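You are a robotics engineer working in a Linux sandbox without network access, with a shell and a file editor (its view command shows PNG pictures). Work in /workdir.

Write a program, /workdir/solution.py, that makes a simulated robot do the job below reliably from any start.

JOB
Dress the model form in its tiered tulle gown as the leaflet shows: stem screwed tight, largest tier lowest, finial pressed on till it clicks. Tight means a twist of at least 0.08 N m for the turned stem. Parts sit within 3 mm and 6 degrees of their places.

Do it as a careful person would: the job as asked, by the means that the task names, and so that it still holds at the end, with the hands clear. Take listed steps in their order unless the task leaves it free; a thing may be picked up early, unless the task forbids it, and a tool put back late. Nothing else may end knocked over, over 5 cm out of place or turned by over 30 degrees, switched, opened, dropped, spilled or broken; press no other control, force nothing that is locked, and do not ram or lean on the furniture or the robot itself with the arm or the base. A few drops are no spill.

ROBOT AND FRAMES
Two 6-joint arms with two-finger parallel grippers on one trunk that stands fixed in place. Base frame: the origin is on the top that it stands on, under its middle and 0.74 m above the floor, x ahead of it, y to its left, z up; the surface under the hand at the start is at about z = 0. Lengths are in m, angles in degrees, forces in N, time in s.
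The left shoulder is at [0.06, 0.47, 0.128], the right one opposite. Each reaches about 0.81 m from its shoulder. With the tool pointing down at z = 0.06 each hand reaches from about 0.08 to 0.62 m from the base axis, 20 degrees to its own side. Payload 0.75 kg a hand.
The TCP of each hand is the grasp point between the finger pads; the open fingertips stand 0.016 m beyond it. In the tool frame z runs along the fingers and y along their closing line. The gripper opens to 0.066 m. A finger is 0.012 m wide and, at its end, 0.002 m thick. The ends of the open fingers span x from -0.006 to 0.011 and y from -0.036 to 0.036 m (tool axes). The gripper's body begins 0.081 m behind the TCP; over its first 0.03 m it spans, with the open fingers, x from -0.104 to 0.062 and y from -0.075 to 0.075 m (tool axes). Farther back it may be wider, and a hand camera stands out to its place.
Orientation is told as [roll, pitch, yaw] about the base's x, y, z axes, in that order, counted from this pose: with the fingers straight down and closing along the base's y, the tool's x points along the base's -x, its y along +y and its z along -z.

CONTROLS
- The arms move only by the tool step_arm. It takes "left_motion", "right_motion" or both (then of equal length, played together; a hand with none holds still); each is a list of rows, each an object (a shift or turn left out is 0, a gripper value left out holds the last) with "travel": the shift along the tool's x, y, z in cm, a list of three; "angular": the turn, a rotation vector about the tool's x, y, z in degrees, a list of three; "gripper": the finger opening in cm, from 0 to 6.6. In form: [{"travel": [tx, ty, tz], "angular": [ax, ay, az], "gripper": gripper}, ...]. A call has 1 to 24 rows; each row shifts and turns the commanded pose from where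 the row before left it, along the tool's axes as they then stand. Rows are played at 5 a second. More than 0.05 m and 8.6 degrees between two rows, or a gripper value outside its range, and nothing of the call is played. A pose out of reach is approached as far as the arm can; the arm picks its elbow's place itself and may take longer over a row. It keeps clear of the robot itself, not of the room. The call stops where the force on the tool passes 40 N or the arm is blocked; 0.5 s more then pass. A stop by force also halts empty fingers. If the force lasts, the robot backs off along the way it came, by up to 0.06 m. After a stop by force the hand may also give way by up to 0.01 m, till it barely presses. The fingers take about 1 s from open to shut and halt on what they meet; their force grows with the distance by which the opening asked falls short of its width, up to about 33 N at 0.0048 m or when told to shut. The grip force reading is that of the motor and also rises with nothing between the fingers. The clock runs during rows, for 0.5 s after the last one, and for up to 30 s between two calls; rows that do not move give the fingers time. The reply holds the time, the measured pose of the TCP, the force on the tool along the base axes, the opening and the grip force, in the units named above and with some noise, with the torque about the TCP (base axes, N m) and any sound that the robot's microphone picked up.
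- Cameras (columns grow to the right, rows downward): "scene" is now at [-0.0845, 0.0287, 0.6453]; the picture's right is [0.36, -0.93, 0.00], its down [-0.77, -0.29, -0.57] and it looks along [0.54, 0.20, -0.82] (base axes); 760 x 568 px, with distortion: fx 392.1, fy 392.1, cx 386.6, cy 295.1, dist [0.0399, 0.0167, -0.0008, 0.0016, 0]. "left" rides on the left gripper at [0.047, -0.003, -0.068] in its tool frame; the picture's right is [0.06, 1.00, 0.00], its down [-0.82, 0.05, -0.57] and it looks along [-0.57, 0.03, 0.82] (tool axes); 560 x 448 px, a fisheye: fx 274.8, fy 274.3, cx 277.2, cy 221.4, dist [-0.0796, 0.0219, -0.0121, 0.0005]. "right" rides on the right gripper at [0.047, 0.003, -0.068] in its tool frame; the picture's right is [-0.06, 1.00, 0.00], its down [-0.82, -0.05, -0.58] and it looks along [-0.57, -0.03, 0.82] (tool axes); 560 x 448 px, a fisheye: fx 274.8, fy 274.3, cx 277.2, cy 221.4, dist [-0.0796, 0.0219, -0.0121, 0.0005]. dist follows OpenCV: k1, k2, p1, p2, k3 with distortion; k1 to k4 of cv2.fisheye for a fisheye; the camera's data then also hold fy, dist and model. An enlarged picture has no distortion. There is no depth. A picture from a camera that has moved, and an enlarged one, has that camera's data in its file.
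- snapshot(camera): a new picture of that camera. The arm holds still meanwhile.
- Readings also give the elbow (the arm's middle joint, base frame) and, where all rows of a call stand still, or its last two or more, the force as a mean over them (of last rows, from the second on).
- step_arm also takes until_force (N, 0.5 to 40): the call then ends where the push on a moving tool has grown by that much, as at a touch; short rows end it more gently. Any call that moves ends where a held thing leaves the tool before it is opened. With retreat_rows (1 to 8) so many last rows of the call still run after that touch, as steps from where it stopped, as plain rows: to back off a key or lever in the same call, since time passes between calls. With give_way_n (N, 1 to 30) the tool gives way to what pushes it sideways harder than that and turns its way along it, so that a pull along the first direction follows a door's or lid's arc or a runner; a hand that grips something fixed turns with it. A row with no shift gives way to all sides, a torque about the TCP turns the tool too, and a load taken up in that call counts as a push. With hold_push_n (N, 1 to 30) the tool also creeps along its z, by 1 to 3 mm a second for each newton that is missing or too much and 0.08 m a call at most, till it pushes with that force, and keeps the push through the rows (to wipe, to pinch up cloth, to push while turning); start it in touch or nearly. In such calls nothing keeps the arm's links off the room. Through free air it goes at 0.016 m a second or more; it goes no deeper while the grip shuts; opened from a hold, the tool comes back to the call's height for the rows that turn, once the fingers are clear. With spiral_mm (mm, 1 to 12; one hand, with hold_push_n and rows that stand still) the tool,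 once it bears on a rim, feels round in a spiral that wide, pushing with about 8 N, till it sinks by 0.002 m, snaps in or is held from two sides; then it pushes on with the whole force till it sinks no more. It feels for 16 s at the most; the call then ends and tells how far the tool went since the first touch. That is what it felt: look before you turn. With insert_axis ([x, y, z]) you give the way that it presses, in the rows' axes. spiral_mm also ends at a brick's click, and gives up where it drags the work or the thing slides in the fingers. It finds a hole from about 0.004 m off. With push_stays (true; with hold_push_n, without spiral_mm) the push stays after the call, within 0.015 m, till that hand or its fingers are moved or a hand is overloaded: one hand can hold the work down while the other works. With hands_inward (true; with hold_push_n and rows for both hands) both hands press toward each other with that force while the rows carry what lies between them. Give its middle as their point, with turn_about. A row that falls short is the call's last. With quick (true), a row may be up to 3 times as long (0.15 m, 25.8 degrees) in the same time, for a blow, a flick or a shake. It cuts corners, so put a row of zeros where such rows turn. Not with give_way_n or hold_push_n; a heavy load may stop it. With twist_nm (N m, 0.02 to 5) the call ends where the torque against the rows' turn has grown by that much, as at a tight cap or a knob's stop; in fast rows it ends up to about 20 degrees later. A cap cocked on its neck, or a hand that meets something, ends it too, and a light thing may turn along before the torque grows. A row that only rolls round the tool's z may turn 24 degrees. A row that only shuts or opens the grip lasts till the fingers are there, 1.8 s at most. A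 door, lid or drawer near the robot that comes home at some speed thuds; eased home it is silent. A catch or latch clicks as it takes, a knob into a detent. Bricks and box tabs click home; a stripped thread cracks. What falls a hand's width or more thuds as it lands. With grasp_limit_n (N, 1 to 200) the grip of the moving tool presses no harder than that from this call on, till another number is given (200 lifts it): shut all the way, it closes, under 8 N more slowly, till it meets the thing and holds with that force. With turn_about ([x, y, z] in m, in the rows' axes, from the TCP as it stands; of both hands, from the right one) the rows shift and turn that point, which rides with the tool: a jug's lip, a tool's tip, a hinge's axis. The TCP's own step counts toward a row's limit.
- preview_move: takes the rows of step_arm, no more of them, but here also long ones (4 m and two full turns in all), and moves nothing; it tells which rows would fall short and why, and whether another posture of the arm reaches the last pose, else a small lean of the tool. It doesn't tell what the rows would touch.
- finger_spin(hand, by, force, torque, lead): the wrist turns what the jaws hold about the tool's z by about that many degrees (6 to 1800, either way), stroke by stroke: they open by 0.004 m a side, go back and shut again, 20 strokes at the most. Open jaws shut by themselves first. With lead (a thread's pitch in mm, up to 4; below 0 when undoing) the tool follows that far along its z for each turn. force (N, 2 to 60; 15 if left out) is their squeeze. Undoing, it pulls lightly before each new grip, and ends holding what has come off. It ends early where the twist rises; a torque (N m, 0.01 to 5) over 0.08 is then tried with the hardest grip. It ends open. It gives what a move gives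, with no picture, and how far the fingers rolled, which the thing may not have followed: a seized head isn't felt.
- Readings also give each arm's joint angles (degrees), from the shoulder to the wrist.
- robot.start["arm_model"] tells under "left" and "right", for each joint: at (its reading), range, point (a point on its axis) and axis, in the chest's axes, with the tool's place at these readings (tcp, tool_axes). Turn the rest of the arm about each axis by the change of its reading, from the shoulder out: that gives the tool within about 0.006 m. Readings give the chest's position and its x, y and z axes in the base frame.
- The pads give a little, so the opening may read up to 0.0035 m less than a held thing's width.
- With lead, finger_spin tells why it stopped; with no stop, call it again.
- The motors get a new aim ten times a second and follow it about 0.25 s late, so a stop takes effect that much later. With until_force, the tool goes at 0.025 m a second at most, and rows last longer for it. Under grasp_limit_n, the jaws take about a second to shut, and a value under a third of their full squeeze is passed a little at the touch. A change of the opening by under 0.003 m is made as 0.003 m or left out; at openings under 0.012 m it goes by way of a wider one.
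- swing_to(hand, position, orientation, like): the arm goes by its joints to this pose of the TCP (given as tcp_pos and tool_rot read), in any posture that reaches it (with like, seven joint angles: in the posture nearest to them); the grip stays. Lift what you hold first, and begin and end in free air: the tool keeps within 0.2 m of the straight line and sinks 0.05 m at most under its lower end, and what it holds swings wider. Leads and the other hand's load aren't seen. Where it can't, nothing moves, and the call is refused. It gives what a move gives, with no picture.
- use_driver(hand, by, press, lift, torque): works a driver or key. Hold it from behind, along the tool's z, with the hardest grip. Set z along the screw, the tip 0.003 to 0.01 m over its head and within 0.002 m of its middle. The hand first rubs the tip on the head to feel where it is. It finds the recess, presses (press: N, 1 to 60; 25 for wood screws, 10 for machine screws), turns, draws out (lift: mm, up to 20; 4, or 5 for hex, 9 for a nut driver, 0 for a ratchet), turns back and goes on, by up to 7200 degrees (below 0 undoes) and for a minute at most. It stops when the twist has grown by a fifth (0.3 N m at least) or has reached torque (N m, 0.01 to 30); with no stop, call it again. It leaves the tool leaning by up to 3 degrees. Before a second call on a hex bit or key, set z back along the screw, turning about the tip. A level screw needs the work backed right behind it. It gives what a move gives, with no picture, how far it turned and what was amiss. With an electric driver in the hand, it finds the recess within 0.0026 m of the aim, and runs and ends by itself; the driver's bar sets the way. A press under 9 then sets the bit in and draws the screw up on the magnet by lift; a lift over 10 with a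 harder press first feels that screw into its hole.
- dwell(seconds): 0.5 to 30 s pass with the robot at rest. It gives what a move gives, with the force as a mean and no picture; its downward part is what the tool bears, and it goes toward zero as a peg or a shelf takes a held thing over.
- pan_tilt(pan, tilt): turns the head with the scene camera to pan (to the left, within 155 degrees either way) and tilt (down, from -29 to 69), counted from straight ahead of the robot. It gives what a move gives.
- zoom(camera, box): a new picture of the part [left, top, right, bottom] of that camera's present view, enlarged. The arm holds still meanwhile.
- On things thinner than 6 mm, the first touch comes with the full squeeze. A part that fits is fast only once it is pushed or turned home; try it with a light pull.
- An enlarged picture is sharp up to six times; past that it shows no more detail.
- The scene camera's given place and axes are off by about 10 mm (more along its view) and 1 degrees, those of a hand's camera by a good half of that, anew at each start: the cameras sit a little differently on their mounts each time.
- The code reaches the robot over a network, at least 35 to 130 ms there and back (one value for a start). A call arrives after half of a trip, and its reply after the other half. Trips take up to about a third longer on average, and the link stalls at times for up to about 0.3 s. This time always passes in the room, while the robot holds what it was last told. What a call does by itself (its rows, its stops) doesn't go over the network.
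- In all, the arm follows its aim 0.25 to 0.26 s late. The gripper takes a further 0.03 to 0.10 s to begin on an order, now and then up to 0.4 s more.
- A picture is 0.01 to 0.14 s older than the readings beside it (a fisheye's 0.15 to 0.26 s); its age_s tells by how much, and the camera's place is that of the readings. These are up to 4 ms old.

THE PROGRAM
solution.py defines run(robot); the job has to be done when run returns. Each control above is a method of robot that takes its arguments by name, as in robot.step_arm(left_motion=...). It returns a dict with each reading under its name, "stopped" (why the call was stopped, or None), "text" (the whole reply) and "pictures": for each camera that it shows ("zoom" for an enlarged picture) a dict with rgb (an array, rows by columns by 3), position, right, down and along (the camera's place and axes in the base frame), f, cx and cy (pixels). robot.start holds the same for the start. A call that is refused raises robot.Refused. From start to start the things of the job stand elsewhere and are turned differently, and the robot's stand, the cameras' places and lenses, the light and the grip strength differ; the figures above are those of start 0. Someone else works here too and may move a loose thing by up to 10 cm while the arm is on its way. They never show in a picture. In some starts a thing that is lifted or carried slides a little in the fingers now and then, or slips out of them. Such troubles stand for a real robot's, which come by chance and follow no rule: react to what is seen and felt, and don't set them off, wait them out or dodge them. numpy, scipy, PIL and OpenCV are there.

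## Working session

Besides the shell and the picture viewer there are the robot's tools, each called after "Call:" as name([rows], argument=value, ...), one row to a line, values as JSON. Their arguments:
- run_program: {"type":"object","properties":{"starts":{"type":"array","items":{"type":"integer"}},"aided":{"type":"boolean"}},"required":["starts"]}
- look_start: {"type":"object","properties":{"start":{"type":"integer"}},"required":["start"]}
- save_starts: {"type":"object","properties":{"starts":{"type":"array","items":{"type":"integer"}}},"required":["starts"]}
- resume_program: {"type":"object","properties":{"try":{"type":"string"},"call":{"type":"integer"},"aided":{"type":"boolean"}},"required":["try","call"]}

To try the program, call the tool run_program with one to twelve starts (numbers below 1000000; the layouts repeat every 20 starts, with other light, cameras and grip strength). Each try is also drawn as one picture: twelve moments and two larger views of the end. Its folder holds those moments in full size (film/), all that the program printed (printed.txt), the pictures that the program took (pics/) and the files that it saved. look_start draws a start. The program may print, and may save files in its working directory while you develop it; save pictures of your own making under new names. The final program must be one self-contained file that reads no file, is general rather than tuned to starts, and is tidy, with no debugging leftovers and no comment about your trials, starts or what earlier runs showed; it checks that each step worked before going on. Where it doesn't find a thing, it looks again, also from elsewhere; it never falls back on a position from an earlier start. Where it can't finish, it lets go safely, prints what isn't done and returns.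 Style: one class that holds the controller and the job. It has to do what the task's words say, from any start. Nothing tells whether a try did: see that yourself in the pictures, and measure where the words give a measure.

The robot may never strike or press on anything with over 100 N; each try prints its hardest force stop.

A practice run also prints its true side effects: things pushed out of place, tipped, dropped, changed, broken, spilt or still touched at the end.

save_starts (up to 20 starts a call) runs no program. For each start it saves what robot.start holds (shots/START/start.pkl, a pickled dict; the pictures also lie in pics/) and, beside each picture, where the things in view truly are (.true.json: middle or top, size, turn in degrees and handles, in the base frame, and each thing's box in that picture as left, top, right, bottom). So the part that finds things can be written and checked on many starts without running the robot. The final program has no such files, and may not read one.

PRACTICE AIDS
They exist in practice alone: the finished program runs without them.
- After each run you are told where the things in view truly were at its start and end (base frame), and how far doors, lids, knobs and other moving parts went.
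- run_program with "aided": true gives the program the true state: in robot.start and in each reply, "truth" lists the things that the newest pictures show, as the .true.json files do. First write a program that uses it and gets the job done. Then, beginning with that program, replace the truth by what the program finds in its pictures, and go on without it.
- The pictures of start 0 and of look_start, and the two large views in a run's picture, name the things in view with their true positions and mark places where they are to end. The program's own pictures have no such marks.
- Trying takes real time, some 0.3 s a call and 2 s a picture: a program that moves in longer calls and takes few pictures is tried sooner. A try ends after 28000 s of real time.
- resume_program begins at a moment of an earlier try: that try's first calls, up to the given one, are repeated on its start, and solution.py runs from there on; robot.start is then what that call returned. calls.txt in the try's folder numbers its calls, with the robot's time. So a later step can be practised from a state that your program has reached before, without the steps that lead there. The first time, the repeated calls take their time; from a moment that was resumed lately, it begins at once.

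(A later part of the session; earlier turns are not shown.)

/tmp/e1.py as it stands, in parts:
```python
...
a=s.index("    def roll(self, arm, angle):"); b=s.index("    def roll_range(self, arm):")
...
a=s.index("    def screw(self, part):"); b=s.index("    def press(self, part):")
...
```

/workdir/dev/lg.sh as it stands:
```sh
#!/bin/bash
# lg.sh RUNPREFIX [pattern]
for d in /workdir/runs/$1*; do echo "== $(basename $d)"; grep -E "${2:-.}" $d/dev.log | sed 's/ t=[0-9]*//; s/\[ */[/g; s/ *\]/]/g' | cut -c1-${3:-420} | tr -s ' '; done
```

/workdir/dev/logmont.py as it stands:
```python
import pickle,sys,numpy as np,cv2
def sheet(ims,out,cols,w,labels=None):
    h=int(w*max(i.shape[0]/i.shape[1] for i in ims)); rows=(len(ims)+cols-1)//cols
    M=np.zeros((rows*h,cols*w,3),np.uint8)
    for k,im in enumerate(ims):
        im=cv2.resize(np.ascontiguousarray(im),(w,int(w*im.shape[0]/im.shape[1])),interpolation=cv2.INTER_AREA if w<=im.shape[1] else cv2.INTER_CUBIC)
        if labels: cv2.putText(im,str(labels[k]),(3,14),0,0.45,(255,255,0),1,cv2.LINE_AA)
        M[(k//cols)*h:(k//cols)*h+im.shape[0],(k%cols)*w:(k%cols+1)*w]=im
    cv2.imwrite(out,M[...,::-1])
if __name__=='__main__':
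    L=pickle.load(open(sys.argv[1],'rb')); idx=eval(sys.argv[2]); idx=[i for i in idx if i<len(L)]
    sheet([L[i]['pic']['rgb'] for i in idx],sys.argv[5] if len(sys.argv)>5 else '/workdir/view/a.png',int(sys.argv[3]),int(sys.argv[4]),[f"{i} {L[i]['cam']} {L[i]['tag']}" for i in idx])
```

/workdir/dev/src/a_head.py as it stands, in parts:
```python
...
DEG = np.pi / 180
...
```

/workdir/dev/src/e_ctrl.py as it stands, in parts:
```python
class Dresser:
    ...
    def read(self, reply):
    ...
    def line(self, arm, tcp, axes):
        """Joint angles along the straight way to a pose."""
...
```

```bash
cd /workdir/dev; ./lg.sh 034 'SCREW|PRINT|NOTE' 330 | grep -v "swing_to NOTE" | head -80
```

```text
== 034_start60
[418] SCREW | 3 2 4 3 5 3 3 4 2 2 1 -2 4 | 1 3 3 4 1 4 4 4 2 1 6 5 2 | 3 7 5 1 2 -4 5 1 1 5 5 6 1 | 0 4 4 3 2 6 5 0 1 3 10 21 24
 [905] step_arm NOTE heard: snap
== 034_start61
[223] SCREW | 4 0 6 1 3 2 0 2 4 3 5 5 -1 | 3 -1 3 -2 0 1 4 1 2 4 2 2 1 | 3 2 -1 2 2 0 1 0 5 4 5 5 4 | 1 5 0 4 0 2 -2 0 1 3 6 32 27
[232] PRINT Setback: the hoop cage is not where it was
 [615] step_arm NOTE heard: snap
== 034_start62
[318] SCREW | 1 -2 0 3 -3 1 6 5 0 4 5 -2 1 | -1 1 3 0 6 1 2 3 2 -3 0 5 3 | 3 0 -1 7 3 3 3 3 3 0 6 3 7 | -1 2 3 2 4 1 4 -1 1 0 8 30 31
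[364] PRINT Setback: the hoop cage is not where it was
 [828] step_arm NOTE heard: snap
== 034_start63
 [393] step_arm NOTE stopped in row 2 (left hand): the held thing left the tool; the commanded pose is now the measured one
[393] SCREW | 2 4 5 8 5 2 -1 1 2 2 -1 -3 3 | -2 0 6 4 3 2 1 3 1 -3 0 0 0 | 4 3 1 3 4 4 4 5 1 4 6 -2 3 | 1 2 2 2 2 1 -1 1 2 2 4 16 12 | 6 9 14 11
[393] PRINT Setback: the left arm stopped: stopped in row 2 (left hand): the held thing left the tool; the commanded pose is now the measured one
 [420] step_arm NOTE stopped in row 4 (left hand): the arm was blocked; the commanded pose is now the measured one
[420] PRINT Setback: the left arm stopped: stopped in row 4 (left hand): the arm was blocked; the commanded pose is now the measured one
 [423] step_arm NOTE stopped in row 5 (left hand): the arm was blocked; the commanded pose is now the measured one
[423] PRINT Setback: the left arm stopped: stopped in row 5 (left hand): the arm was blocked; the commanded pose is now the measured one
 [426] step_arm NOTE stopped in row 5 (left hand): the arm was blocked; the commanded pose is now the measured one
[426] PRINT Setback: the left arm stopped: stopped in row 5 (left hand): the arm was blocked; the commanded pose is now the measured one
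[431] PRINT Setback: the turned stem is not in the fingers
[499] SCREW | 18 3 21
 [959] step_arm NOTE heard: snap
== 034_start64
[144] PRINT Setback: the turned stem does not go onto the foot
[342] SCREW | 5 0 0 2 2 0 -3 1 3 1 1 0 3 | 1 1 3 5 2 2 1 2 4 3 4 2 2 | 6 2 3 2 2 2 -1 2 2 1 2 3 4 | -2 6 0 1 4 1 3 1 3 4 18 19
 [767] step_arm NOTE heard: snap
== 034_start65
[329] PRINT Setback: the turned stem does not go onto the foot
[522] SCREW | 5 0 4 6 1 4 6 3 5 4 0 1 1 | 2 0 0 1 1 4 4 1 2 3 2 -1 -1 | 2 0 3 3 5 4 4 0 1 -1 -3 -2 2 | 1 -2 4 -1 3 4 4 4 0 5 5 25 31
 [895] step_arm NOTE heard: snap
== 034_start66
[438] SCREW | 0 -2 1 1 1 0 -4 1 6 2 2 0 0 | 2 3 4 3 1 0 2 2 0 1 1 1 0 | 2 3 4 3 -2 4 2 2 0 3 -3 1 -1 | 3 -1 0 -3 -2 -3 -3 1 0 2 12 29 38
 [546] step_arm NOTE stopped in row 5 (right hand): the held thing left the tool; the commanded pose is now the measured one
[546] PRINT Setback: the right arm stopped: stopped in row 5 (right hand): the held thing left the tool; the commanded pose is now the measured one
[934] PRINT Setback: no hand can get at the finial
[1109] PRINT Setback: no hand can get at the finial
[1284] PRINT Setback: no hand can get at the finial
[1460] PRINT Setback: no hand can get at the finial
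[1636] PRINT Setback: no hand can get at the finial
[1812] PRINT Setback: no hand can get at the finial
[1988] PRINT Setback: no hand can get at the finial
[2164] PRINT Setback: no hand can get at the finial
[2342] PRINT Setback: no hand can get at the finial
[2520] PRINT Setback: no hand can get at the finial
[2698] PRINT Setback: no hand can get at the finial
[2876] PRINT Setback: no hand can get at the finial
[3054] PRINT Setback: no hand can get at the finial
[3232] PRINT Setback: no hand can get at the finial
[3410] PRINT Setback: no hand can get at the finial
[3588] PRINT Setback: no hand can get at the finial
[3766] PRINT Setback: no hand can get at the finial
[3944] PRINT Setback: no hand can get at the finial
[4122] PRINT Setback: no hand can get at the finial
[4123] PRINT Not done: finial
== 034_start67
[451] SCREW | 0 1 5 8 2 5 3 4 2 2 4 3 5 | 2 5 -2 6 4 -4 -1 1 3 4 2 5 6 | 1 1 3 3 6 2 5 4 1 3 2 0 2 | 3 3 2 3 4 1 0 -2 2 4 7 30 26
 [930] step_arm NOTE heard: snap
```

```bash
cd /workdir/dev; ./lg.sh 034_start6[45] 'LOWER stem|fit .* foot|fit .* stem|PRINT' 520 | tail -70
```

```text
[133] fit left stem r15 pw 0.53 at [200.5 -29.9 27.2] mv [-0.1 0.3 1.2] tilt 0.4 dt 0.4
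[141] fit left stem r8 pw 0.46 at [198.5 -29.9 56.2] mv [-1.1 0.2 0.7] tilt 0.8 dt 0.6
[143] fit left stem r8 pw 0.49 at [320.5 52.9 86.3] mv [0.2 0.4 0.] tilt 0.4 dt 0.2
[144] fit left foot r6 pw 0.21 at [317.3 55.9 11.6] mv [-3. 2.2 -4.5] tilt 2.9 dt 2.9
[144] PRINT Setback: the turned stem does not go onto the foot
[161] fit left stem r8 pw 0.47 at [123.4 196.6 54.3] mv [-0.5 -0.4 -0.4] tilt 0.4 dt 0.2
[166] fit left stem r15 pw 0.54 at [126. 195. 27.1] mv [-0.1 0.4 0.8] tilt 0.1 dt 0.1
[169] fit scene foot r8 pw 0.57 at [321.1 53.9 15.] mv [1. 0.2 -1.1] tilt 0.4 dt 0.4
[171] fit scene stem r4 pw 0.52 at [124. 193.4 31.] mv [-2.1 -1.3 5.] tilt 1.1 dt 1.1
[174] fit left stem r15 pw 0.55 at [125.9 194.8 26.9] mv [-0.1 0.1 0.8] tilt 0.3 dt 0.3
[183] fit left stem r8 pw 0.48 at [125.4 194. 51.3] mv [-0.4 -0.7 0.2] tilt 0.8 dt 0.7
[185] fit left stem r8 pw 0.36 at [320.2 54.3 89.6] mv [0.6 1.1 0.3] tilt 2.1 dt 2.3
[186] fit left foot r6 pw 0.46 at [319.7 54.3 17.] mv [-0.5 0.6 0.8] tilt 1.2 dt 1.2
[191] LOWER stem left 13.8 -0.7,-0.4,27.3:1.0 0.7,-0.1,20.1:1.2 0.3,0.3,16.4:1.2 -0.0,-0.4,14.2:1.4 -0.1,-0.3,13.8:9.6
[193] fit left stem r8 pw 0.30 at [320.6 52.7 87.] mv [1.1 -0.8 -2.] tilt 2.0 dt 1.9
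[194] fit left stem r20 pw 0.36 at [321.5 52.5 86.1] mv [2. -1. -2.9] tilt 2.0 dt 1.9
[195] fit left foot r6 pw 0.45 at [319.4 53.6 16.5] mv [-0.6 -0.4 0.3] tilt 1.5 dt 1.5
[201] LOWER stem left 11.0 -0.6,-0.8,28.7:0.6 -0.8,0.6,18.2:1.2 0.3,-0.2,15.1:1.5 0.4,-0.3,11.3:1.5 0.3,-0.1,10.9:11.9 0.4,-0.2,11.0:13.2
[203] fit left stem r8 pw 0.35 at [318.7 55.1 89.9] mv [-1.7 0.6 2.5] tilt 1.8 dt 1.9
[204] fit left foot r6 pw 0.46 at [319.8 54.4 16.4] mv [-0.3 0.3 0.2] tilt 0.6 dt 0.6
[210] LOWER stem left 13.0 2.0,0.1,25.7:1.1 -0.1,0.0,19.5:1.4 -0.3,-0.9,16.2:1.0 -1.0,0.8,13.8:0.3 -0.4,0.7,13.4:1.0 0.2,-0.1,13.0:12.1
[212] fit left stem r8 pw 0.35 at [318.5 53.1 90.4] mv [-0.3 -0.5 -0.4] tilt 2.0 dt 1.8
[213] fit left foot r6 pw 0.45 at [319. 53.9 16.3] mv [-0.8 -0.5 0.3] tilt 2.8 dt 2.8
[218] LOWER stem left 12.6 0.1,-0.6,25.1:0.9 -1.0,-0.8,19.7:1.2 -0.2,0.5,15.4:1.5 0.1,0.6,12.7:2.3 1.7,-0.2,12.6:10.7
[220] fit left stem r8 pw 0.36 at [319.5 55. 90.4] mv [-0.5 -0.2 0.4] tilt 2.1 dt 2.5
[221] fit left foot r6 pw 0.46 at [319.7 54.2 16.4] mv [-0.1 -0.1 0.3] tilt 1.0 dt 1.0
[225] LOWER stem left 12.9 -0.2,0.1,28.7:-0.2 -0.1,0.3,17.4:1.3 0.0,0.7,13.9:1.4 0.4,-0.0,12.9:11.9
[227] fit left stem r8 pw 0.37 at [318.7 54.3 89.] mv [-0. 0.3 0.] tilt 0.2 dt 0.5
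[228] fit left foot r6 pw 0.49 at [319.8 54.1 16.8] mv [0.1 -0.1 0.8] tilt 1.4 dt 1.4
[237] LOWER stem left 3.0 -0.3,0.7,23.3:0.4 0.1,0.5,17.0:1.0 0.3,0.0,15.5:1.5 0.6,-0.7,13.7:1.5 -0.0,0.7,12.6:0.2 0.1,0.4,12.4:2.9 0.4,-0.9,7.7:1.3 -0.7,0.2,3.8:6.0 -0.1,-0.3,3.0:15.2
[240] fit left stem r10 pw 0.49 at [319.4 54.2 51.1] mv [-0.5 0.2 5.1] tilt 0.5 dt 0.5
[243] fit left stem r15 pw 0.55 at [320.2 54.9 51.] mv [0.8 0.7 -0.1] tilt 0.1 dt 0.5
[343] fit left stem r10 pw 0.53 at [320.4 54.6 47.5] mv [0.5 0.6 1.5] tilt 0.1 dt 0.1
[347] fit scene stem r8 pw 0.56 at [314. 54.1 53.7] mv [-6.1 -0.4 7.3] tilt 0.5 dt 0.5
== 034_start65
[12] fit scene foot r4 pw 0.55 at [75.4 227.2 16.2] mv [-0.3 -0.2 0.2] tilt 0.9 dt 0.9
[13] fit scene stem r4 pw 0.36 at [180.4 280.1 12.3] mv [0.6 0.5 -2.] tilt 92.8 dt 0.7
[73] fit scene foot r8 pw 0.60 at [85.4 227.3 16.1] mv [0.5 -0.2 0.1] tilt 1.2 dt 1.2
[258] fit left stem r15 pw 0.41 at [184.8 272.5 13.2] mv [0.7 0.3 -1.2] tilt 90.0 dt 3.6
[264] fit left stem r8 pw 0.44 at [185.6 271.6 38.1] mv [0.5 0.4 0.7] tilt 89.8 dt 0.2
[266] fit left stem r8 pw 0.40 at [274.6 373.3 44.8] mv [-0.2 -0.7 -0.1] tilt 89.9 dt 0.2
[271] fit left stem r15 pw 0.41 at [276.4 374.9 13.5] mv [0.3 -0.8 -0.5] tilt 89.9 dt 0.3
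[293] fit left stem r15 pw 0.51 at [275.9 374.9 14.1] mv [-0.5 0. 0.6] tilt 89.8 dt 0.1
[298] fit left stem r8 pw 0.62 at [276.1 375.2 39.] mv [0.1 -0.8 -0.2] tilt 90.2 dt 0.2
[300] fit left stem r8 pw 0.65 at [199.3 314.8 53.7] mv [1. -1.3 -1.7] tilt 1.0 dt 0.7
[305] fit left stem r15 pw 0.65 at [200.1 313.5 26.9] mv [-0.3 -0.1 0.6] tilt 0.4 dt 0.4
[317] fit left stem r15 pw 0.52 at [200.2 314. 26.6] mv [0.1 0.5 0.6] tilt 0.6 dt 0.6
[326] fit left stem r8 pw 0.43 at [198.9 316.6 47.9] mv [0.5 -0.4 0.2] tilt 0.5 dt 0.9
[328] fit left stem r8 pw 0.48 at [84.4 224.8 89.1] mv [0.4 0.4 -0.3] tilt 0.2 dt 0.4
[329] fit left foot r6 pw 0.26 at [85.8 229.2 11.5] mv [0.7 2. -4.5] tilt 3.1 dt 3.1
[329] PRINT Setback: the turned stem does not go onto the foot
[354] fit left stem r8 pw 0.39 at [265.2 16.3 55.1] mv [-0.4 -0.3 -0.] tilt 0.2 dt 0.3
[362] fit left stem r15 pw 0.49 at [260. 13.9 25.8] mv [0.1 -0.3 0.2] tilt 1.0 dt 1.0
[365] fit scene foot r8 pw 0.59 at [85.1 227.4 15.9] mv [0.1 0.1 -0.1] tilt 0.9 dt 0.9
[367] fit scene stem r4 pw 0.50 at [256.3 13.8 29.4] mv [-3.7 -0.1 3.4] tilt 1.0 dt 1.0
[372] fit left stem r15 pw 0.47 at [260. 14.1 25.7] mv [0.1 0.2 -0.3] tilt 0.8 dt 0.8
[384] fit left stem r8 pw 0.45 at [260.5 14.3 51.] mv [1. 0.4 0.5] tilt 0.8 dt 0.7
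[387] fit left stem r8 pw 0.49 at [86.8 228.3 91.1] mv [0.9 0.7 -0.6] tilt 0.4 dt 0.5
[388] fit left foot r6 pw 0.47 at [85.6 226.5 15.8] mv [0.8 -0.6 -0.2] tilt 0.6 dt 0.6
[393] LOWER stem left 12.1 0.7,-0.3,26.8:1.6 -1.1,-1.0,19.9:1.2 -0.3,0.6,15.6:1.2 -0.1,-1.0,12.9:1.5 -0.9,-1.3,12.1:11.6
[395] fit left stem r8 pw 0.50 at [86.7 228.9 86.6] mv [-0.3 -0.2 0.2] tilt 0.2 dt 0.7
[396] fit left foot r6 pw 0.45 at [85. 226.6 16.4] mv [-0.5 0.2 0.5] tilt 0.2 dt 0.2
[404] LOWER stem left 13.0 0.7,-1.8,29.0:1.6 -0.3,0.1,19.7:1.8 -0.4,0.8,16.1:1.4 -0.4,1.4,14.7:0.7 -0.5,1.7,13.5:0.1 -0.3,-1.0,13.6:-0.2 0.8,-2.0,13.2:0.5 0.8,-2.2,13.0:10.7
[406] fit left stem r8 pw 0.50 at [84.9 229.4 85.4] mv [0.1 -0. 0.2] tilt 1.1 dt 0.5
[407] fit left foot r6 pw 0.45 at [85.1 226.6 16.4] mv [-0.4 0.1 0.4] tilt 0.7 dt 0.7
[418] LOWER stem left -0.1 1.3,-2.0,29.3:1.7 0.4,-0.3,19.5:2.0 -1.1,0.8,16.1:1.8 -1.2,0.6,15.1:1.5 -0.6,-0.7,14.6:1.6 0.8,1.3,13.6:0.7 -0.5,-0.6,12.5:1.8 -0.2,0.7,10.1:3.4 -0.1,0.7,8.1:2.4 0.2,0.2,3.6:14.5 -0.0,-0.1,-0.1:16.8
[421] fit left stem r10 pw 0.48 at [85.3 227. 50.5] mv [0.2 0.4 4.5] tilt 0.1 dt 0.1
[426] fit left stem r15 pw 0.52 at [85.4 227.1 50.9] mv [0.1 0.1 0.3] tilt 0.1 dt 0.1
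[523] fit left stem r10 pw 0.47 at [85.2 225.9 46.5] mv [0.1 -0.7 0.5] tilt 0.1 dt 0.1
[527] fit scene stem r8 pw 0.51 at [82.9 223.2 52.9] mv [-2.2 -2.8 6.7] tilt 0.7 dt 0.7
```

```bash
cd /workdir/dev; cat fm.py; python3 - <<'E'
import cv2, glob, numpy as np
fs=[glob.glob('/workdir/runs/034_start64/fits/0144*foot.jpg')[0], glob.glob('/workdir/runs/034_start64/fits/0186*foot.jpg')[0], glob.glob('/workdir/runs/034_start65/fits/0329*foot.jpg')[0], glob.glob('/workdir/runs/034_start65/fits/0388*foot.jpg')[0]]
ims=[cv2.resize(cv2.imread(f),(700,560)) for f in fs]
cv2.imwrite('/workdir/view/a.png', np.vstack([np.hstack(ims[:2]),np.hstack(ims[2:])]))
E
```

```text
import sys,glob,cv2,os
from logmont import sheet
run=glob.glob(f'/workdir/runs/{sys.argv[1]}*')[0]; fs=[]
for n in sys.argv[2].split(','):
    fs+=sorted(glob.glob(f'{run}/fits/{int(n):04d}_*.jpg' if n.isdigit() else f'{run}/fits/*{n}*.jpg'))
sheet([cv2.imread(f)[...,::-1] for f in fs],'/workdir/view/a.png',int(sys.argv[3]),int(sys.argv[4]),[os.path.basename(f)[:-4] for f in fs])
```

View /workdir/view/a.png

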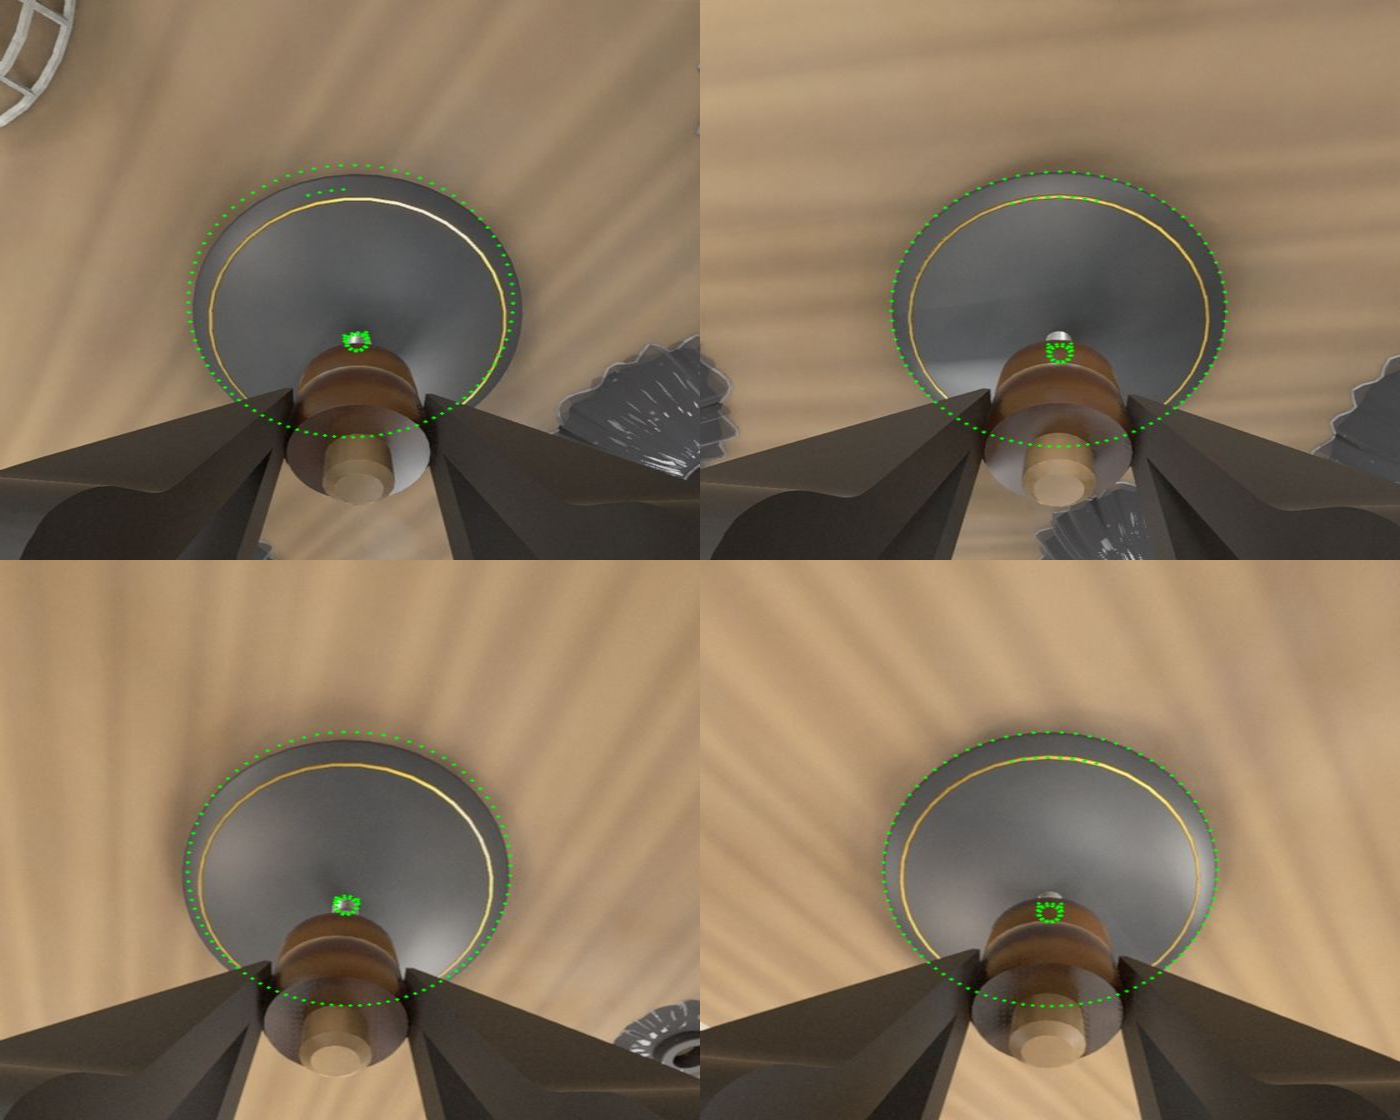

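```bash
cd /workdir/dev; for d in ../runs/034*; do echo -n "$(basename $d): "; grep LOWER $d/dev.log | awk '{printf "%s:%s ", $4, $6}'; echo; done; ./lg.sh 034_start63 '.' 260 | awk -F'[][]' '$2>=280 && $2<=440' | head -70
```

```text
034_start60: stem:3.8 cage:0.4 largest:-0.2 large:-0.0 medium:0.2 small:0.3 sash:-0.8 bodice:-0.2 ruff:-0.6 choker:0.0 finial:1.3 
034_start61: stem:1.3 cage:-1.0 largest:-0.3 large:0.2 medium:0.3 small:-0.2 sash:-1.0 bodice:-0.1 ruff:-2.1 choker:-0.5 finial:0.8 
034_start62: stem:12.9 stem:2.4 cage:-1.0 largest:11.1 largest:0.2 large:-0.1 medium:12.5 medium:13.5 medium:1.1 small:-0.2 sash:-1.0 bodice:-0.6 ruff:-1.5 choker:-0.4 finial:0.4 
034_start63: stem:2.1 cage:-0.5 largest:-0.2 large:9.2 large:11.1 large:-0.2 medium:1.1 small:-0.5 sash:-0.7 bodice:-0.1 ruff:-2.2 choker:-0.9 finial:0.9 
034_start64: stem:13.8 stem:11.0 stem:13.0 stem:12.6 stem:12.9 stem:3.0 cage:-0.2 largest:0.1 large:-0.1 medium:2.4 small:-0.1 sash:-0.7 bodice:-0.6 ruff:-0.8 choker:-0.6 finial:1.0 
034_start65: stem:12.1 stem:13.0 stem:-0.1 cage:-1.0 largest:-0.7 large:-0.5 medium:-0.6 small:-0.6 sash:-1.1 bodice:-1.0 ruff:0.1 choker:-1.2 finial:0.9 
034_start66: stem:2.4 cage:0.7 largest:-0.3 large:0.1 medium:11.5 medium:1.0 small:-0.2 sash:-0.9 bodice:-0.7 ruff:-1.6 choker:-0.5 
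034_start67: stem:13.8 stem:-3.3 cage:-0.6 largest:10.8 largest:0.6 large:0.6 medium:0.0 small:0.2 sash:0.1 bodice:0.4 ruff:0.2 choker:2.9 finial:1.0 
[280] LOWER stem left 2.1 0.9,0.1,24.6:1.4 0.6,0.9,19.9:1.3 0.8,-0.2,17.0:1.4 0.3,0.1,16.4:1.0 -1.3,-0.3,13.5:1.4 -1.2,-0.3,13.3:4.0 1.1,0.0,10.4:1.8 1.1,0.3,7.8:1.7 0.2,0.4,4.3:10.0 0.6,-0.3,2.1:13.8
[283] fit left stem r10 pw 0.50 at [286.4 80. 50.9] mv [0.1 -0.1 4.9] tilt 0.3 dt 0.3
[284] CHECKPOINT screw
[286] fit left stem r15 pw 0.52 at [286.4 80.2 50.6] mv [-0. 0.2 -0.2] tilt 0.5 dt 0.2
[291] settle 0.8 z 50.6 0.9,0.2,0.5:1 -0.4,1.5,-2.0:-0 -1.3,0.7,-1.9:-1 -0.0,-0.5,-0.2:-2
[297] settle 0.8 z 48.0 0.1,-2.1,1.9:1 -0.8,0.7,-1.1:1 0.3,1.3,-1.4:-0 1.3,-0.1,-0.1:-1 0.4,-0.6,0.2:-1
[341] settle 0.8 z 48.0 -0.6,-0.4,-0.6:-2 -0.3,-0.7,1.5:-1 0.6,-0.7,0.9:0 0.9,0.2,0.7:0 0.5,1.4,-0.5:-0 0.1,1.3,-1.6:0 -0.6,0.2,-1.1:-1
[366] settle 0.8 z 48.0 -0.7,-0.3,-2.4:-2 -0.5,0.1,2.1:-2 0.5,-1.3,3.2:-0 0.3,-0.2,-2.5:2 -0.0,1.4,-2.7:-1 1.2,-0.3,0.6:-1 0.2,-0.1,1.0:-1
 [393] step_arm NOTE stopped in row 2 (left hand): the held thing left the tool; the commanded pose is now the measured one
[393] SCREW | 2 4 5 8 5 2 -1 1 2 2 -1 -3 3 | -2 0 6 4 3 2 1 3 1 -3 0 0 0 | 4 3 1 3 4 4 4 5 1 4 6 -2 3 | 1 2 2 2 2 1 -1 1 2 2 4 16 12 | 6 9 14 11
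[393] PRINT Setback: the left arm stopped: stopped in row 2 (left hand): the held thing left the tool; the commanded pose is now the measured one
[398] CHECKPOINT stem
[400] fit left stem r20 pw 0.51 at [300.3 70.5 47.] mv [14. -9.6 1.] tilt 0.7 dt 0.7
[403] fit scene stem r4 pw 0.57 at [294.6 69.1 53.7] mv [-5.7 -1.3 6.6] tilt 0.3 dt 0.5
[404] fit scene cage r4 pw 0.58 at [283.4 -123. 60.2] mv [0. 0.1 0.3] tilt 1.8 dt 1.8
[405] fit scene bodice r4 pw 0.56 at [255.4 432.9 68.2] mv [-1.2 -1.5 2.2] tilt 0.5 dt 0.5
[406] fit scene finial r4 pw 0.63 at [220.2 251.1 9.1] mv [0.4 0.3 -0.9] tilt 90.0 dt 0.6
[406] MOVE stem left from [300. 70. 47.] FORM [286. 80. 46.] lean 0.0 -0.0 
[408] fit left stem r15 pw 0.57 at [300.4 70.5 47.] mv [0.1 0. -0.] tilt 0.4 dt 0.3
[416] settle 0.8 z 47.0 -0.9,0.5,-0.3:1 0.6,1.4,-1.4:1 1.6,0.2,-1.4:0 0.1,0.1,-1.2:-1 -0.8,-0.0,1.1:-2 0.1,-1.5,1.1:-1 -0.5,1.1,0.1:-0
[419] fit left stem r8 pw 0.42 at [299.4 73.2 58.6] mv [-0.2 -0. -0.8] tilt 1.1 dt 0.6
[419] picked load [-1.2 0.6 16.3] F [-0.35 -0.27 -13.4] w 26.4 ff 19.0
 [420] step_arm NOTE stopped in row 4 (left hand): the arm was blocked; the commanded pose is now the measured one
[420] PRINT Setback: the left arm stopped: stopped in row 4 (left hand): the arm was blocked; the commanded pose is now the measured one
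[422] MOVE stem left from [300. 70. 47.] to [170. 180. 26.] lean -0.0 -0.0 
 [423] step_arm NOTE stopped in row 5 (left hand): the arm was blocked; the commanded pose is now the measured one
[423] PRINT Setback: the left arm stopped: stopped in row 5 (left hand): the arm was blocked; the commanded pose is now the measured one
[425] MOVE stem left from [300. 70. 47.] to [170. 180. 26.] lean -0.0 -0.0 
 [426] step_arm NOTE stopped in row 5 (left hand): the arm was blocked; the commanded pose is now the measured one
[426] PRINT Setback: the left arm stopped: stopped in row 5 (left hand): the arm was blocked; the commanded pose is now the measured one
[428] MOVE stem left from [300. 70. 47.] to [290. 360. 26.] lean -0.0 -0.0 
[430] fit left stem r8 pw 0.32 at [293.2 356.5 60.8] mv [2.1 -3.2 1.] tilt 2.4 dt 3.5
[431] fit left stem r20 pw 0.31 at [292.9 356.8 64.1] mv [1.8 -2.9 4.4] tilt 2.4 dt 1.1
[431] PRINT Setback: the turned stem is not in the fingers
[432] MOVE stem left from [300. 70. 47.] to [170. 180. 26.] lean -0.0 -0.0 
[434] fit left stem r8 pw 0.43 at [171.3 177.6 54.4] mv [2.3 -3.3 -2.] tilt 2.4 dt 2.4
[437] settle 2.0 z 33.1 2.0,-4.0,8.3:14 1.3,-3.4,8.4:-4 -1.0,1.7,8.6:-10
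```

```bash
cd /workdir/runs/034_start63; ls; sed -n 372,396p calls.txt | cut -c1-330; ls states
```

```text
calls.txt
dev.log
film
film.png
fits
moves.txt
pics
printed.txt
solution.py
states
372 311.1 s step_arm
373 312.1 s step_arm
374 313.1 s step_arm
375 314.1 s step_arm
376 315.1 s step_arm
377 316.1 s step_arm
378 317.2 s step_arm
379 318.3 s step_arm
380 319.3 s step_arm
381 320.3 s step_arm
382 321.1 s step_arm
383 322.5 s step_arm
384 325.8 s step_arm
385 327.1 s step_arm
386 328.3 s step_arm
387 329.9 s step_arm
388 330.7 s step_arm
389 331.7 s step_arm
390 332.7 s step_arm
391 334.2 s step_arm
392 335.8 s step_arm
393 337.4 s step_arm
394 338.5 s dwell
395 339.3 s swing_to
396 340.9 s step_arm
1.pkl
284.pkl
398.pkl
443.pkl
476.pkl
485.pkl
501.pkl
563.pkl
600.pkl
662.pkl
700.pkl
743.pkl
783.pkl
819.pkl
85.pkl
855.pkl
905.pkl
940.pkl
```

```bash
cd /workdir/dev; cat > drift.py <<'E'
import sys,glob,re,numpy as np
for d in sorted(glob.glob(f'/workdir/runs/{sys.argv[1]}*')):
    P={};T={}
    for l in open(d+'/dev.log'):
        m=re.search(r'DONE (\w+) \[(.*?)\] (.*)',l)
        if m: P[m[1]]=np.array(m[2].split(),float); T[m[1]]=eval(m[3])
    if 'stem' not in P: continue
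    print(d[-11:],' '.join(f'{k[:4]} {(v-P["stem"])[0]:.1f},{(v-P["stem"])[1]:.1f}' for k,v in P.items() if k!='stem'))
    if T['stem']: print('      truth',' '.join(f'{k[:4]} {1000*(v[0]-T["stem"][0]):.1f},{1000*(v[1]-T["stem"][1]):.1f}' for k,v in T.items() if k!='stem' and v))
E
python3 drift.py 034; cat ../runs/034_start65/printed.txt | tail -5; cat ../shots/0/pics/*scene.true.json | head -c 1500; ls ../shots/0 ../shots/0/pics
```

```text
034_start60 cage 0.5,0.1 larg 0.6,-1.2 larg 0.7,-1.5 medi 1.0,-1.8 smal 1.2,-1.9 sash 1.4,-1.5 bodi 1.9,-2.5 ruff 1.6,-2.3 chok 1.7,-2.8
034_start61 cage -0.8,0.0 larg -0.4,-0.3 larg -0.2,-1.0 medi -0.4,-1.3 smal 0.1,-0.6 sash 0.2,-1.1 bodi 0.9,-1.5 ruff 0.3,-0.8 chok 0.8,-1.2
034_start62 cage -0.3,-0.1 larg -0.8,0.3 larg -0.1,-0.2 medi -0.6,-1.0 smal 0.3,0.6 sash 0.5,0.7 bodi 0.8,0.6 ruff 0.7,0.6 chok 0.7,0.7
034_start63 cage -0.1,-0.8 larg 0.3,-1.1 larg 0.6,-1.2 medi 0.1,-1.6 smal 0.8,-0.4 sash 0.3,-1.1 bodi -0.3,-0.9 ruff -0.6,-1.0 chok -0.7,-1.5
034_start64 cage 0.0,-0.2 larg 0.5,-0.5 larg 0.5,-1.0 medi 0.2,-2.0 smal 0.4,-1.2 sash 0.8,-1.3 bodi 1.4,-1.0 ruff 1.6,-1.3 chok 1.9,-1.7
034_start65 cage 0.2,-0.1 larg -0.4,-0.6 larg -0.8,-0.3 medi -0.7,-0.9 smal -0.8,-1.9 sash -0.8,-2.5 bodi -0.8,-2.0 ruff -0.6,-2.6 chok -0.8,-3.2
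034_start66 cage -0.7,-0.7 larg 0.3,0.2 larg 0.4,-0.4 medi 0.1,0.0 smal 0.0,-0.2 sash -0.2,-0.5 bodi 0.1,-0.9 ruff -0.5,-0.5 chok -0.4,-0.7
034_start67 cage 0.0,0.4 larg -0.3,1.1 larg 0.1,0.2 medi 0.8,0.6 smal 0.6,0.1 sash 0.8,-0.1 bodi 1.4,0.7 ruff 1.3,1.3 chok 1.8,0.9
  File "solution.py", line 1762, in press
    finally: del self.follow; self.say('PRESS', ' '.join(rows))
                 ^^^^^^^^^^^
AttributeError: 'Dev' object has no attribute 'follow'

{"time_s": 0.0, "things": [{"name": "model form foot", "centre": [0.288, 0.11, 0.017], "size": [0.108, 0.108, 0.033], "yaw": -93.0, "tilt": 0, "foot_top_z": [0.0, 0.033], "box": [393, 307, 453, 361]}, {"name": "hoop cage", "centre": [0.185, -0.145, 0.038], "size": [0.112, 0.112, 0.076], "yaw": 103.0, "tilt": 0, "foot_top_z": [0.0, 0.076], "box": [524, 405, 603, 483]}, {"name": "largest tulle tier", "centre": [0.391, 0.477, 0.056], "size": [0.16, 0.16, 0.112], "yaw": -140.0, "tilt": 0, "foot_top_z": [0.0, 0.112], "box": [233, 203, 313, 275]}, {"name": "large tulle tier", "centre": [0.442, 0.234, 0.046], "size": [0.15, 0.15, 0.092], "yaw": 90.0, "tilt": 0, "foot_top_z": [0.0, 0.092], "box": [350, 224, 425, 288]}, {"name": "medium tulle tier", "centre": [0.421, -0.079, 0.04], "size": [0.128, 0.128, 0.079], "yaw": -79.0, "tilt": 0, "foot_top_z": [0.0, 0.079], "box": [501, 277, 575, 339]}, {"name": "small tulle tier", "centre": [0.444, 0.072, 0.033], "size": [0.102, 0.102, 0.065], "yaw": 84.0, "tilt": 0, "foot_top_z": [0.0, 0.065], "box": [436, 255, 491, 300]}, {"name": "satin sash", "centre": [0.279, 0.29, 0.014], "size": [0.034, 0.034, 0.028], "yaw": 141.0, "tilt": 0, "foot_top_z": [0.0, 0.028], "box": [320, 299, 340, 319]}, {"name": "model bodice", "centre": [0.134, 0.168, 0.04], "size": [0.052, 0.04, 0.08], "yaw": 169.0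, "tilt": 0, "foot_top_z": [0.0, 0.08], "box": [345, 378, 374, 412]}, {"name": "neck ruff", "centre": [0.18, 0.36, 0.006], "size": [0.058, 0.055, 0.011], "yaw":../shots/0:
pics
start.pkl

../shots/0/pics:
000_left.json
000_left.png
000_left.true.json
000_right.json
000_right.png
000_right.true.json
000_scene.json
000_scene.png
000_scene.true.json
```

```bash
cd /workdir/dev; ./lg.sh 034_start66 '.' 260 | awk -F'[][]' '$2>=530 && $2<=600' | head -40;  ./lg.sh 034_start66 'CHECKPOINT|finial' 200 | head -30
```

```text
[530] fit scene large r8 pw 0.63 at [273.6 71.4 127.6] mv [-1.3 -0.3 1.6] tilt 0.2 dt 0.2
[532] fit scene choker r4 pw 0.59 at [411.6 -4.4 1.2] mv [2.2 -0.1 -2.8] tilt 0.8 dt 0.8
[534] MOVE medium right from [428. -147. 65.] FORM [275. 72. 148.] lean 20.0 20.0 
[536] fit right medium r15 pw 0.49 at [427.1 -147.7 65.2] mv [-0.4 -0.4 0.2] tilt 0.2 dt 0.2
[542] settle 0.8 z 57.1 -0.8,0.5,-0.2:1 0.5,-0.8,-1.3:1 0.4,-0.4,-1.7:0 -2.0,-0.5,-2.0:-2 -0.6,-0.5,-0.6:-2
[545] fit right medium r8 pw 0.61 at [428.1 -148.2 90.1] mv [0.9 -0.1 0.5] tilt 0.3 dt 0.3
[545] picked load [1.2 0.7 15.9] F [0.32 0.54 -2.25] w 30.7 ff 19.8
 [546] step_arm NOTE stopped in row 5 (right hand): the held thing left the tool; the commanded pose is now the measured one
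[546] PRINT Setback: the right arm stopped: stopped in row 5 (right hand): the held thing left the tool; the commanded pose is now the measured one
[551] CHECKPOINT medium
[552] fit scene large r8 pw 0.62 at [273.7 71.5 127.5] mv [-1.1 -0.2 1.5] tilt 0.2 dt 0.2
[554] fit scene choker r4 pw 0.61 at [412.1 -4.4 0.6] mv [2.7 -0.1 -3.4] tilt 0.7 dt 0.7
[560] guesses medium 0 [(148, [432.0, -147.0, 65.0])]
[561] fit scene medium r4 pw 0.57 at [432.3 -147.4 64.8] mv [-0.1 -0.1 -0.2] tilt 0.2 dt 0.2
[563] MOVE medium right from [432. -147. 65.] FORM [275. 72. 148.] lean 30.0 30.0 
[565] fit right medium r15 pw 0.59 at [432.1 -147.6 64.8] mv [-0.1 -0.2 -0.2] tilt 0.2 dt 0.2
[571] fit right medium r8 pw 0.66 at [431.6 -148.4 89.] mv [0.1 0.6 0.1] tilt 0.2 dt 0.4
[571] picked load [-1. 1. 14.3] F [-0.41 -0.28 -3.06] w 31.1 ff 19.6
[573] fit right medium r8 pw 0.68 at [274. 71.3 232.9] mv [0.5 -0.6 0.1] tilt 0.4 dt 0.2
[580] LOWER medium left 11.5 0.6,0.8,57.6:1.1 -0.8,0.8,35.3:1.1 -0.6,-0.4,25.0:1.3 -0.3,0.2,17.6:1.8 0.7,-0.2,12.7:1.6 0.5,0.6,11.9:3.8 0.4,1.1,11.5:6.8
[582] fit right medium r8 pw 0.68 at [273.3 69.3 187.] mv [0.2 0.6 -0.4] tilt 0.6 dt 0.1
[591] LOWER medium left 1.0 1.2,1.2,27.9:1.8 0.2,-0.4,19.6:1.7 1.2,-0.5,14.0:0.8 -0.5,0.6,12.2:0.6 0.7,-0.1,13.4:0.8 0.6,-0.6,13.2:-0.4 -0.2,-0.4,7.5:-0.1 -1.1,-0.1,1.9:1.6 0.7,1.7,1.0:6.6
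[594] fit right medium r10 pw 0.67 at [274.4 71.9 149.] mv [-0.4 0.2 1.] tilt 0.2 dt 0.2
[594] DONE medium [274.6 72.1 148.4] None
[595] CHECKPOINT small
[597] fit scene medium r8 pw 0.59 at [274.4 72.1 149.1] mv [-0.2 0. 0.7] tilt 0.1 dt 0.1
[599] fit scene choker r4 pw 0.61 at [411.8 -4.4 1.] mv [2.4 -0.1 -3.] tilt 0.6 dt 0.6
== 034_start66
[1] CHECKPOINT foot
[12] guesses finial 90 [(77, [43.0, 346.0, 10.0]), (32, [114.0, 149.0, 12.0])]
[12] guesses finial 0 [(5, [50.0, 345.0, 13.0]), (2, [116.0, 156.0, 13.0])]
[23] fit scene finial r4 pw 0.52 at [45.4 343. 5.7] mv [0.8 1.7 -4.2] tilt 91.8 dt 1.3
[68] CHECKPOINT stem
[339] CHECKPOINT screw
[440] CHECKPOINT cage
[470] CHECKPOINT largest
[499] CHECKPOINT large
[528] CHECKPOINT medium
[551] CHECKPOINT medium
[595] CHECKPOINT small
[629] CHECKPOINT sash
[665] CHECKPOINT bodice
[695] CHECKPOINT ruff
[729] CHECKPOINT choker
[760] CHECKPOINT finial
[934] PRINT Setback: no hand can get at the finial
[936] CHECKPOINT finial
[1109] PRINT Setback: no hand can get at the finial
[1111] CHECKPOINT finial
[1284] PRINT Setback: no hand can get at the finial
[1286] CHECKPOINT finial
[1460] PRINT Setback: no hand can get at the finial
[1462] CHECKPOINT finial
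[1636] PRINT Setback: no hand can get at the finial
[1638] CHECKPOINT finial
[1812] PRINT Setback: no hand can get at the finial
[1814] CHECKPOINT finial
```

```bash
cd /workdir/dev; cat > mv1.py <<'E'
import numpy as np, glob, cv2
exec(open('src/a_head.py').read()+open('src/b_geom.py').read())
W=320;H=260
rows=[]
for run in ['60','63','65','67']:
    M=np.loadtxt(f'/workdir/runs/034_start{run}/moves.txt')
    q0,a0,s0,goal,aim,q=[M[:,4+6*i:10+6*i]/DEG for i in range(6)]; F=M[:,40:43]
    small=(abs(goal-q0).max(1)<4)&(M[:,1]==1)&(F[:,2]<4)
    ims=[]
    for j in range(6):
        im=np.full((H,W,3),255,'u1')
        cv2.line(im,(W//2,0),(W//2,H),(200,200,200)); cv2.line(im,(0,H//2),(W,H//2),(200,200,200))
        for t in (-1,-.5,.5,1): cv2.line(im,(int(W/2+t*130),0),(int(W/2+t*130),H),(235,235,235)); cv2.line(im,(0,int(H/2-t*110)),(W,int(H/2-t*110)),(235,235,235))
        for x,y in zip((goal-q0)[small,j],(q-q0)[small,j]):
            cv2.circle(im,(int(W/2+x*130),int(H/2-y*110)),1,(200,0,0),-1)
        cv2.putText(im,f'{run} j{j} sd {np.std((q-goal)[small,j]):.2f}',(4,14),0,.45,(0,0,0)); ims.append(im)
    rows.append(np.hstack(ims))
cv2.imwrite('/workdir/view/a.png',np.vstack(rows))
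E
python3 mv1.py
```

```text
(no output)
```

View /workdir/view/a.png

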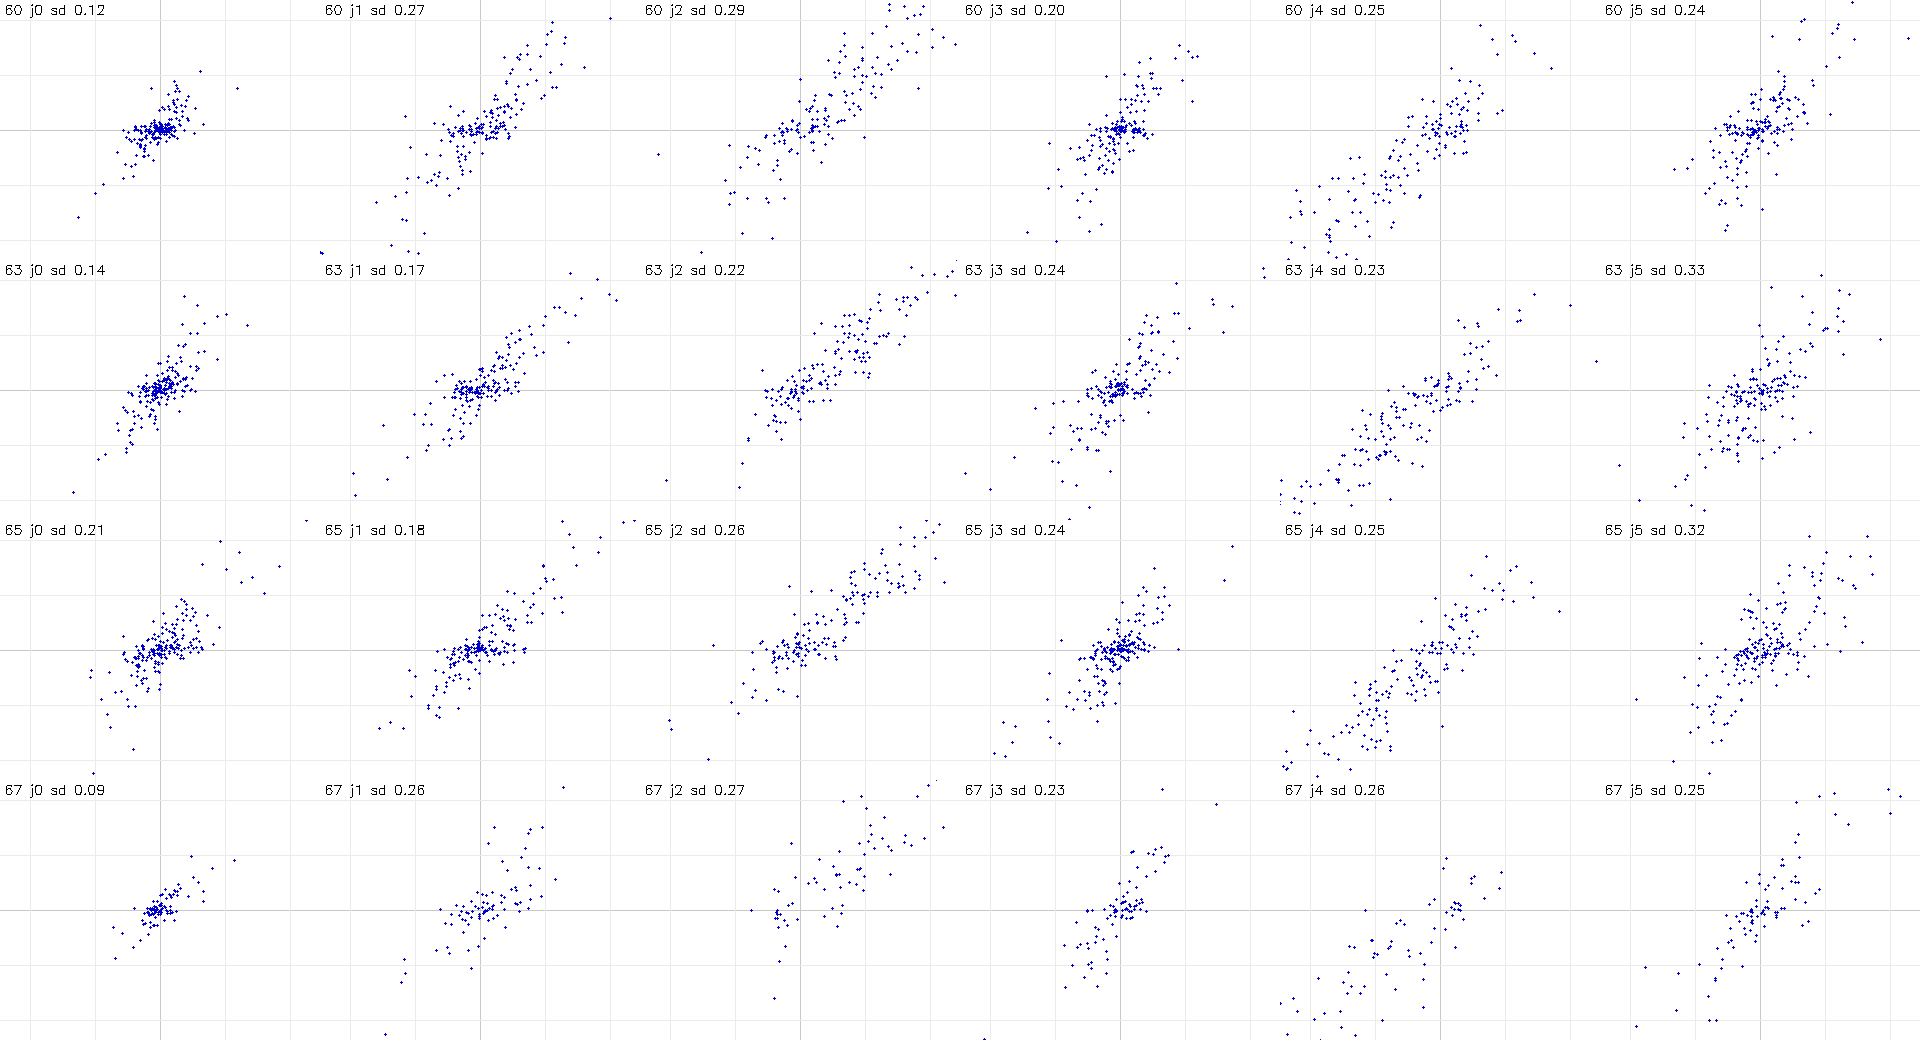

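```bash
cd /workdir/dev; cat > mv2.py <<'E'
import numpy as np, glob, cv2
exec(open('src/a_head.py').read()+open('src/b_geom.py').read())
W=320;H=260
rows=[]
for run in ['60','63','65','62']:
    M=np.loadtxt(f'/workdir/runs/034_start{run}/moves.txt')
    q0,a0,s0,goal,aim,q=[M[:,4+6*i:10+6*i]/DEG for i in range(6)]; F=M[:,40:43]
    small=(abs(goal-q0).max(1)<4)&(M[:,1]==1)&(F[:,2]<4)
    ims=[]
    for j in range(6):
        im=np.full((H,W,3),255,'u1')
        cv2.line(im,(W//2,0),(W//2,H),(200,200,200)); cv2.line(im,(0,H//2),(W,H//2),(200,200,200))
        for t in (-1,-.5,.5,1): cv2.line(im,(int(W/2+t*130),0),(int(W/2+t*130),H),(235,235,235)); cv2.line(im,(0,int(H/2-t*110)),(W,int(H/2-t*110)),(235,235,235))
        off=np.median((aim-q)[small,j])
        for x,y,d in zip((aim-q0)[small,j]-off,(q-q0)[small,j],(aim-a0)[small,j]):
            cv2.circle(im,(int(W/2+x*130),int(H/2-y*110)),1,(200,0,0) if d>0 else (0,0,200),-1)
        cv2.putText(im,f'{run} j{j} off {off:.2f}',(4,14),0,.45,(0,0,0)); ims.append(im)
    rows.append(np.hstack(ims))
cv2.imwrite('/workdir/view/a.png',np.vstack(rows))
E
python3 mv2.py
```

```text
(no output)
```

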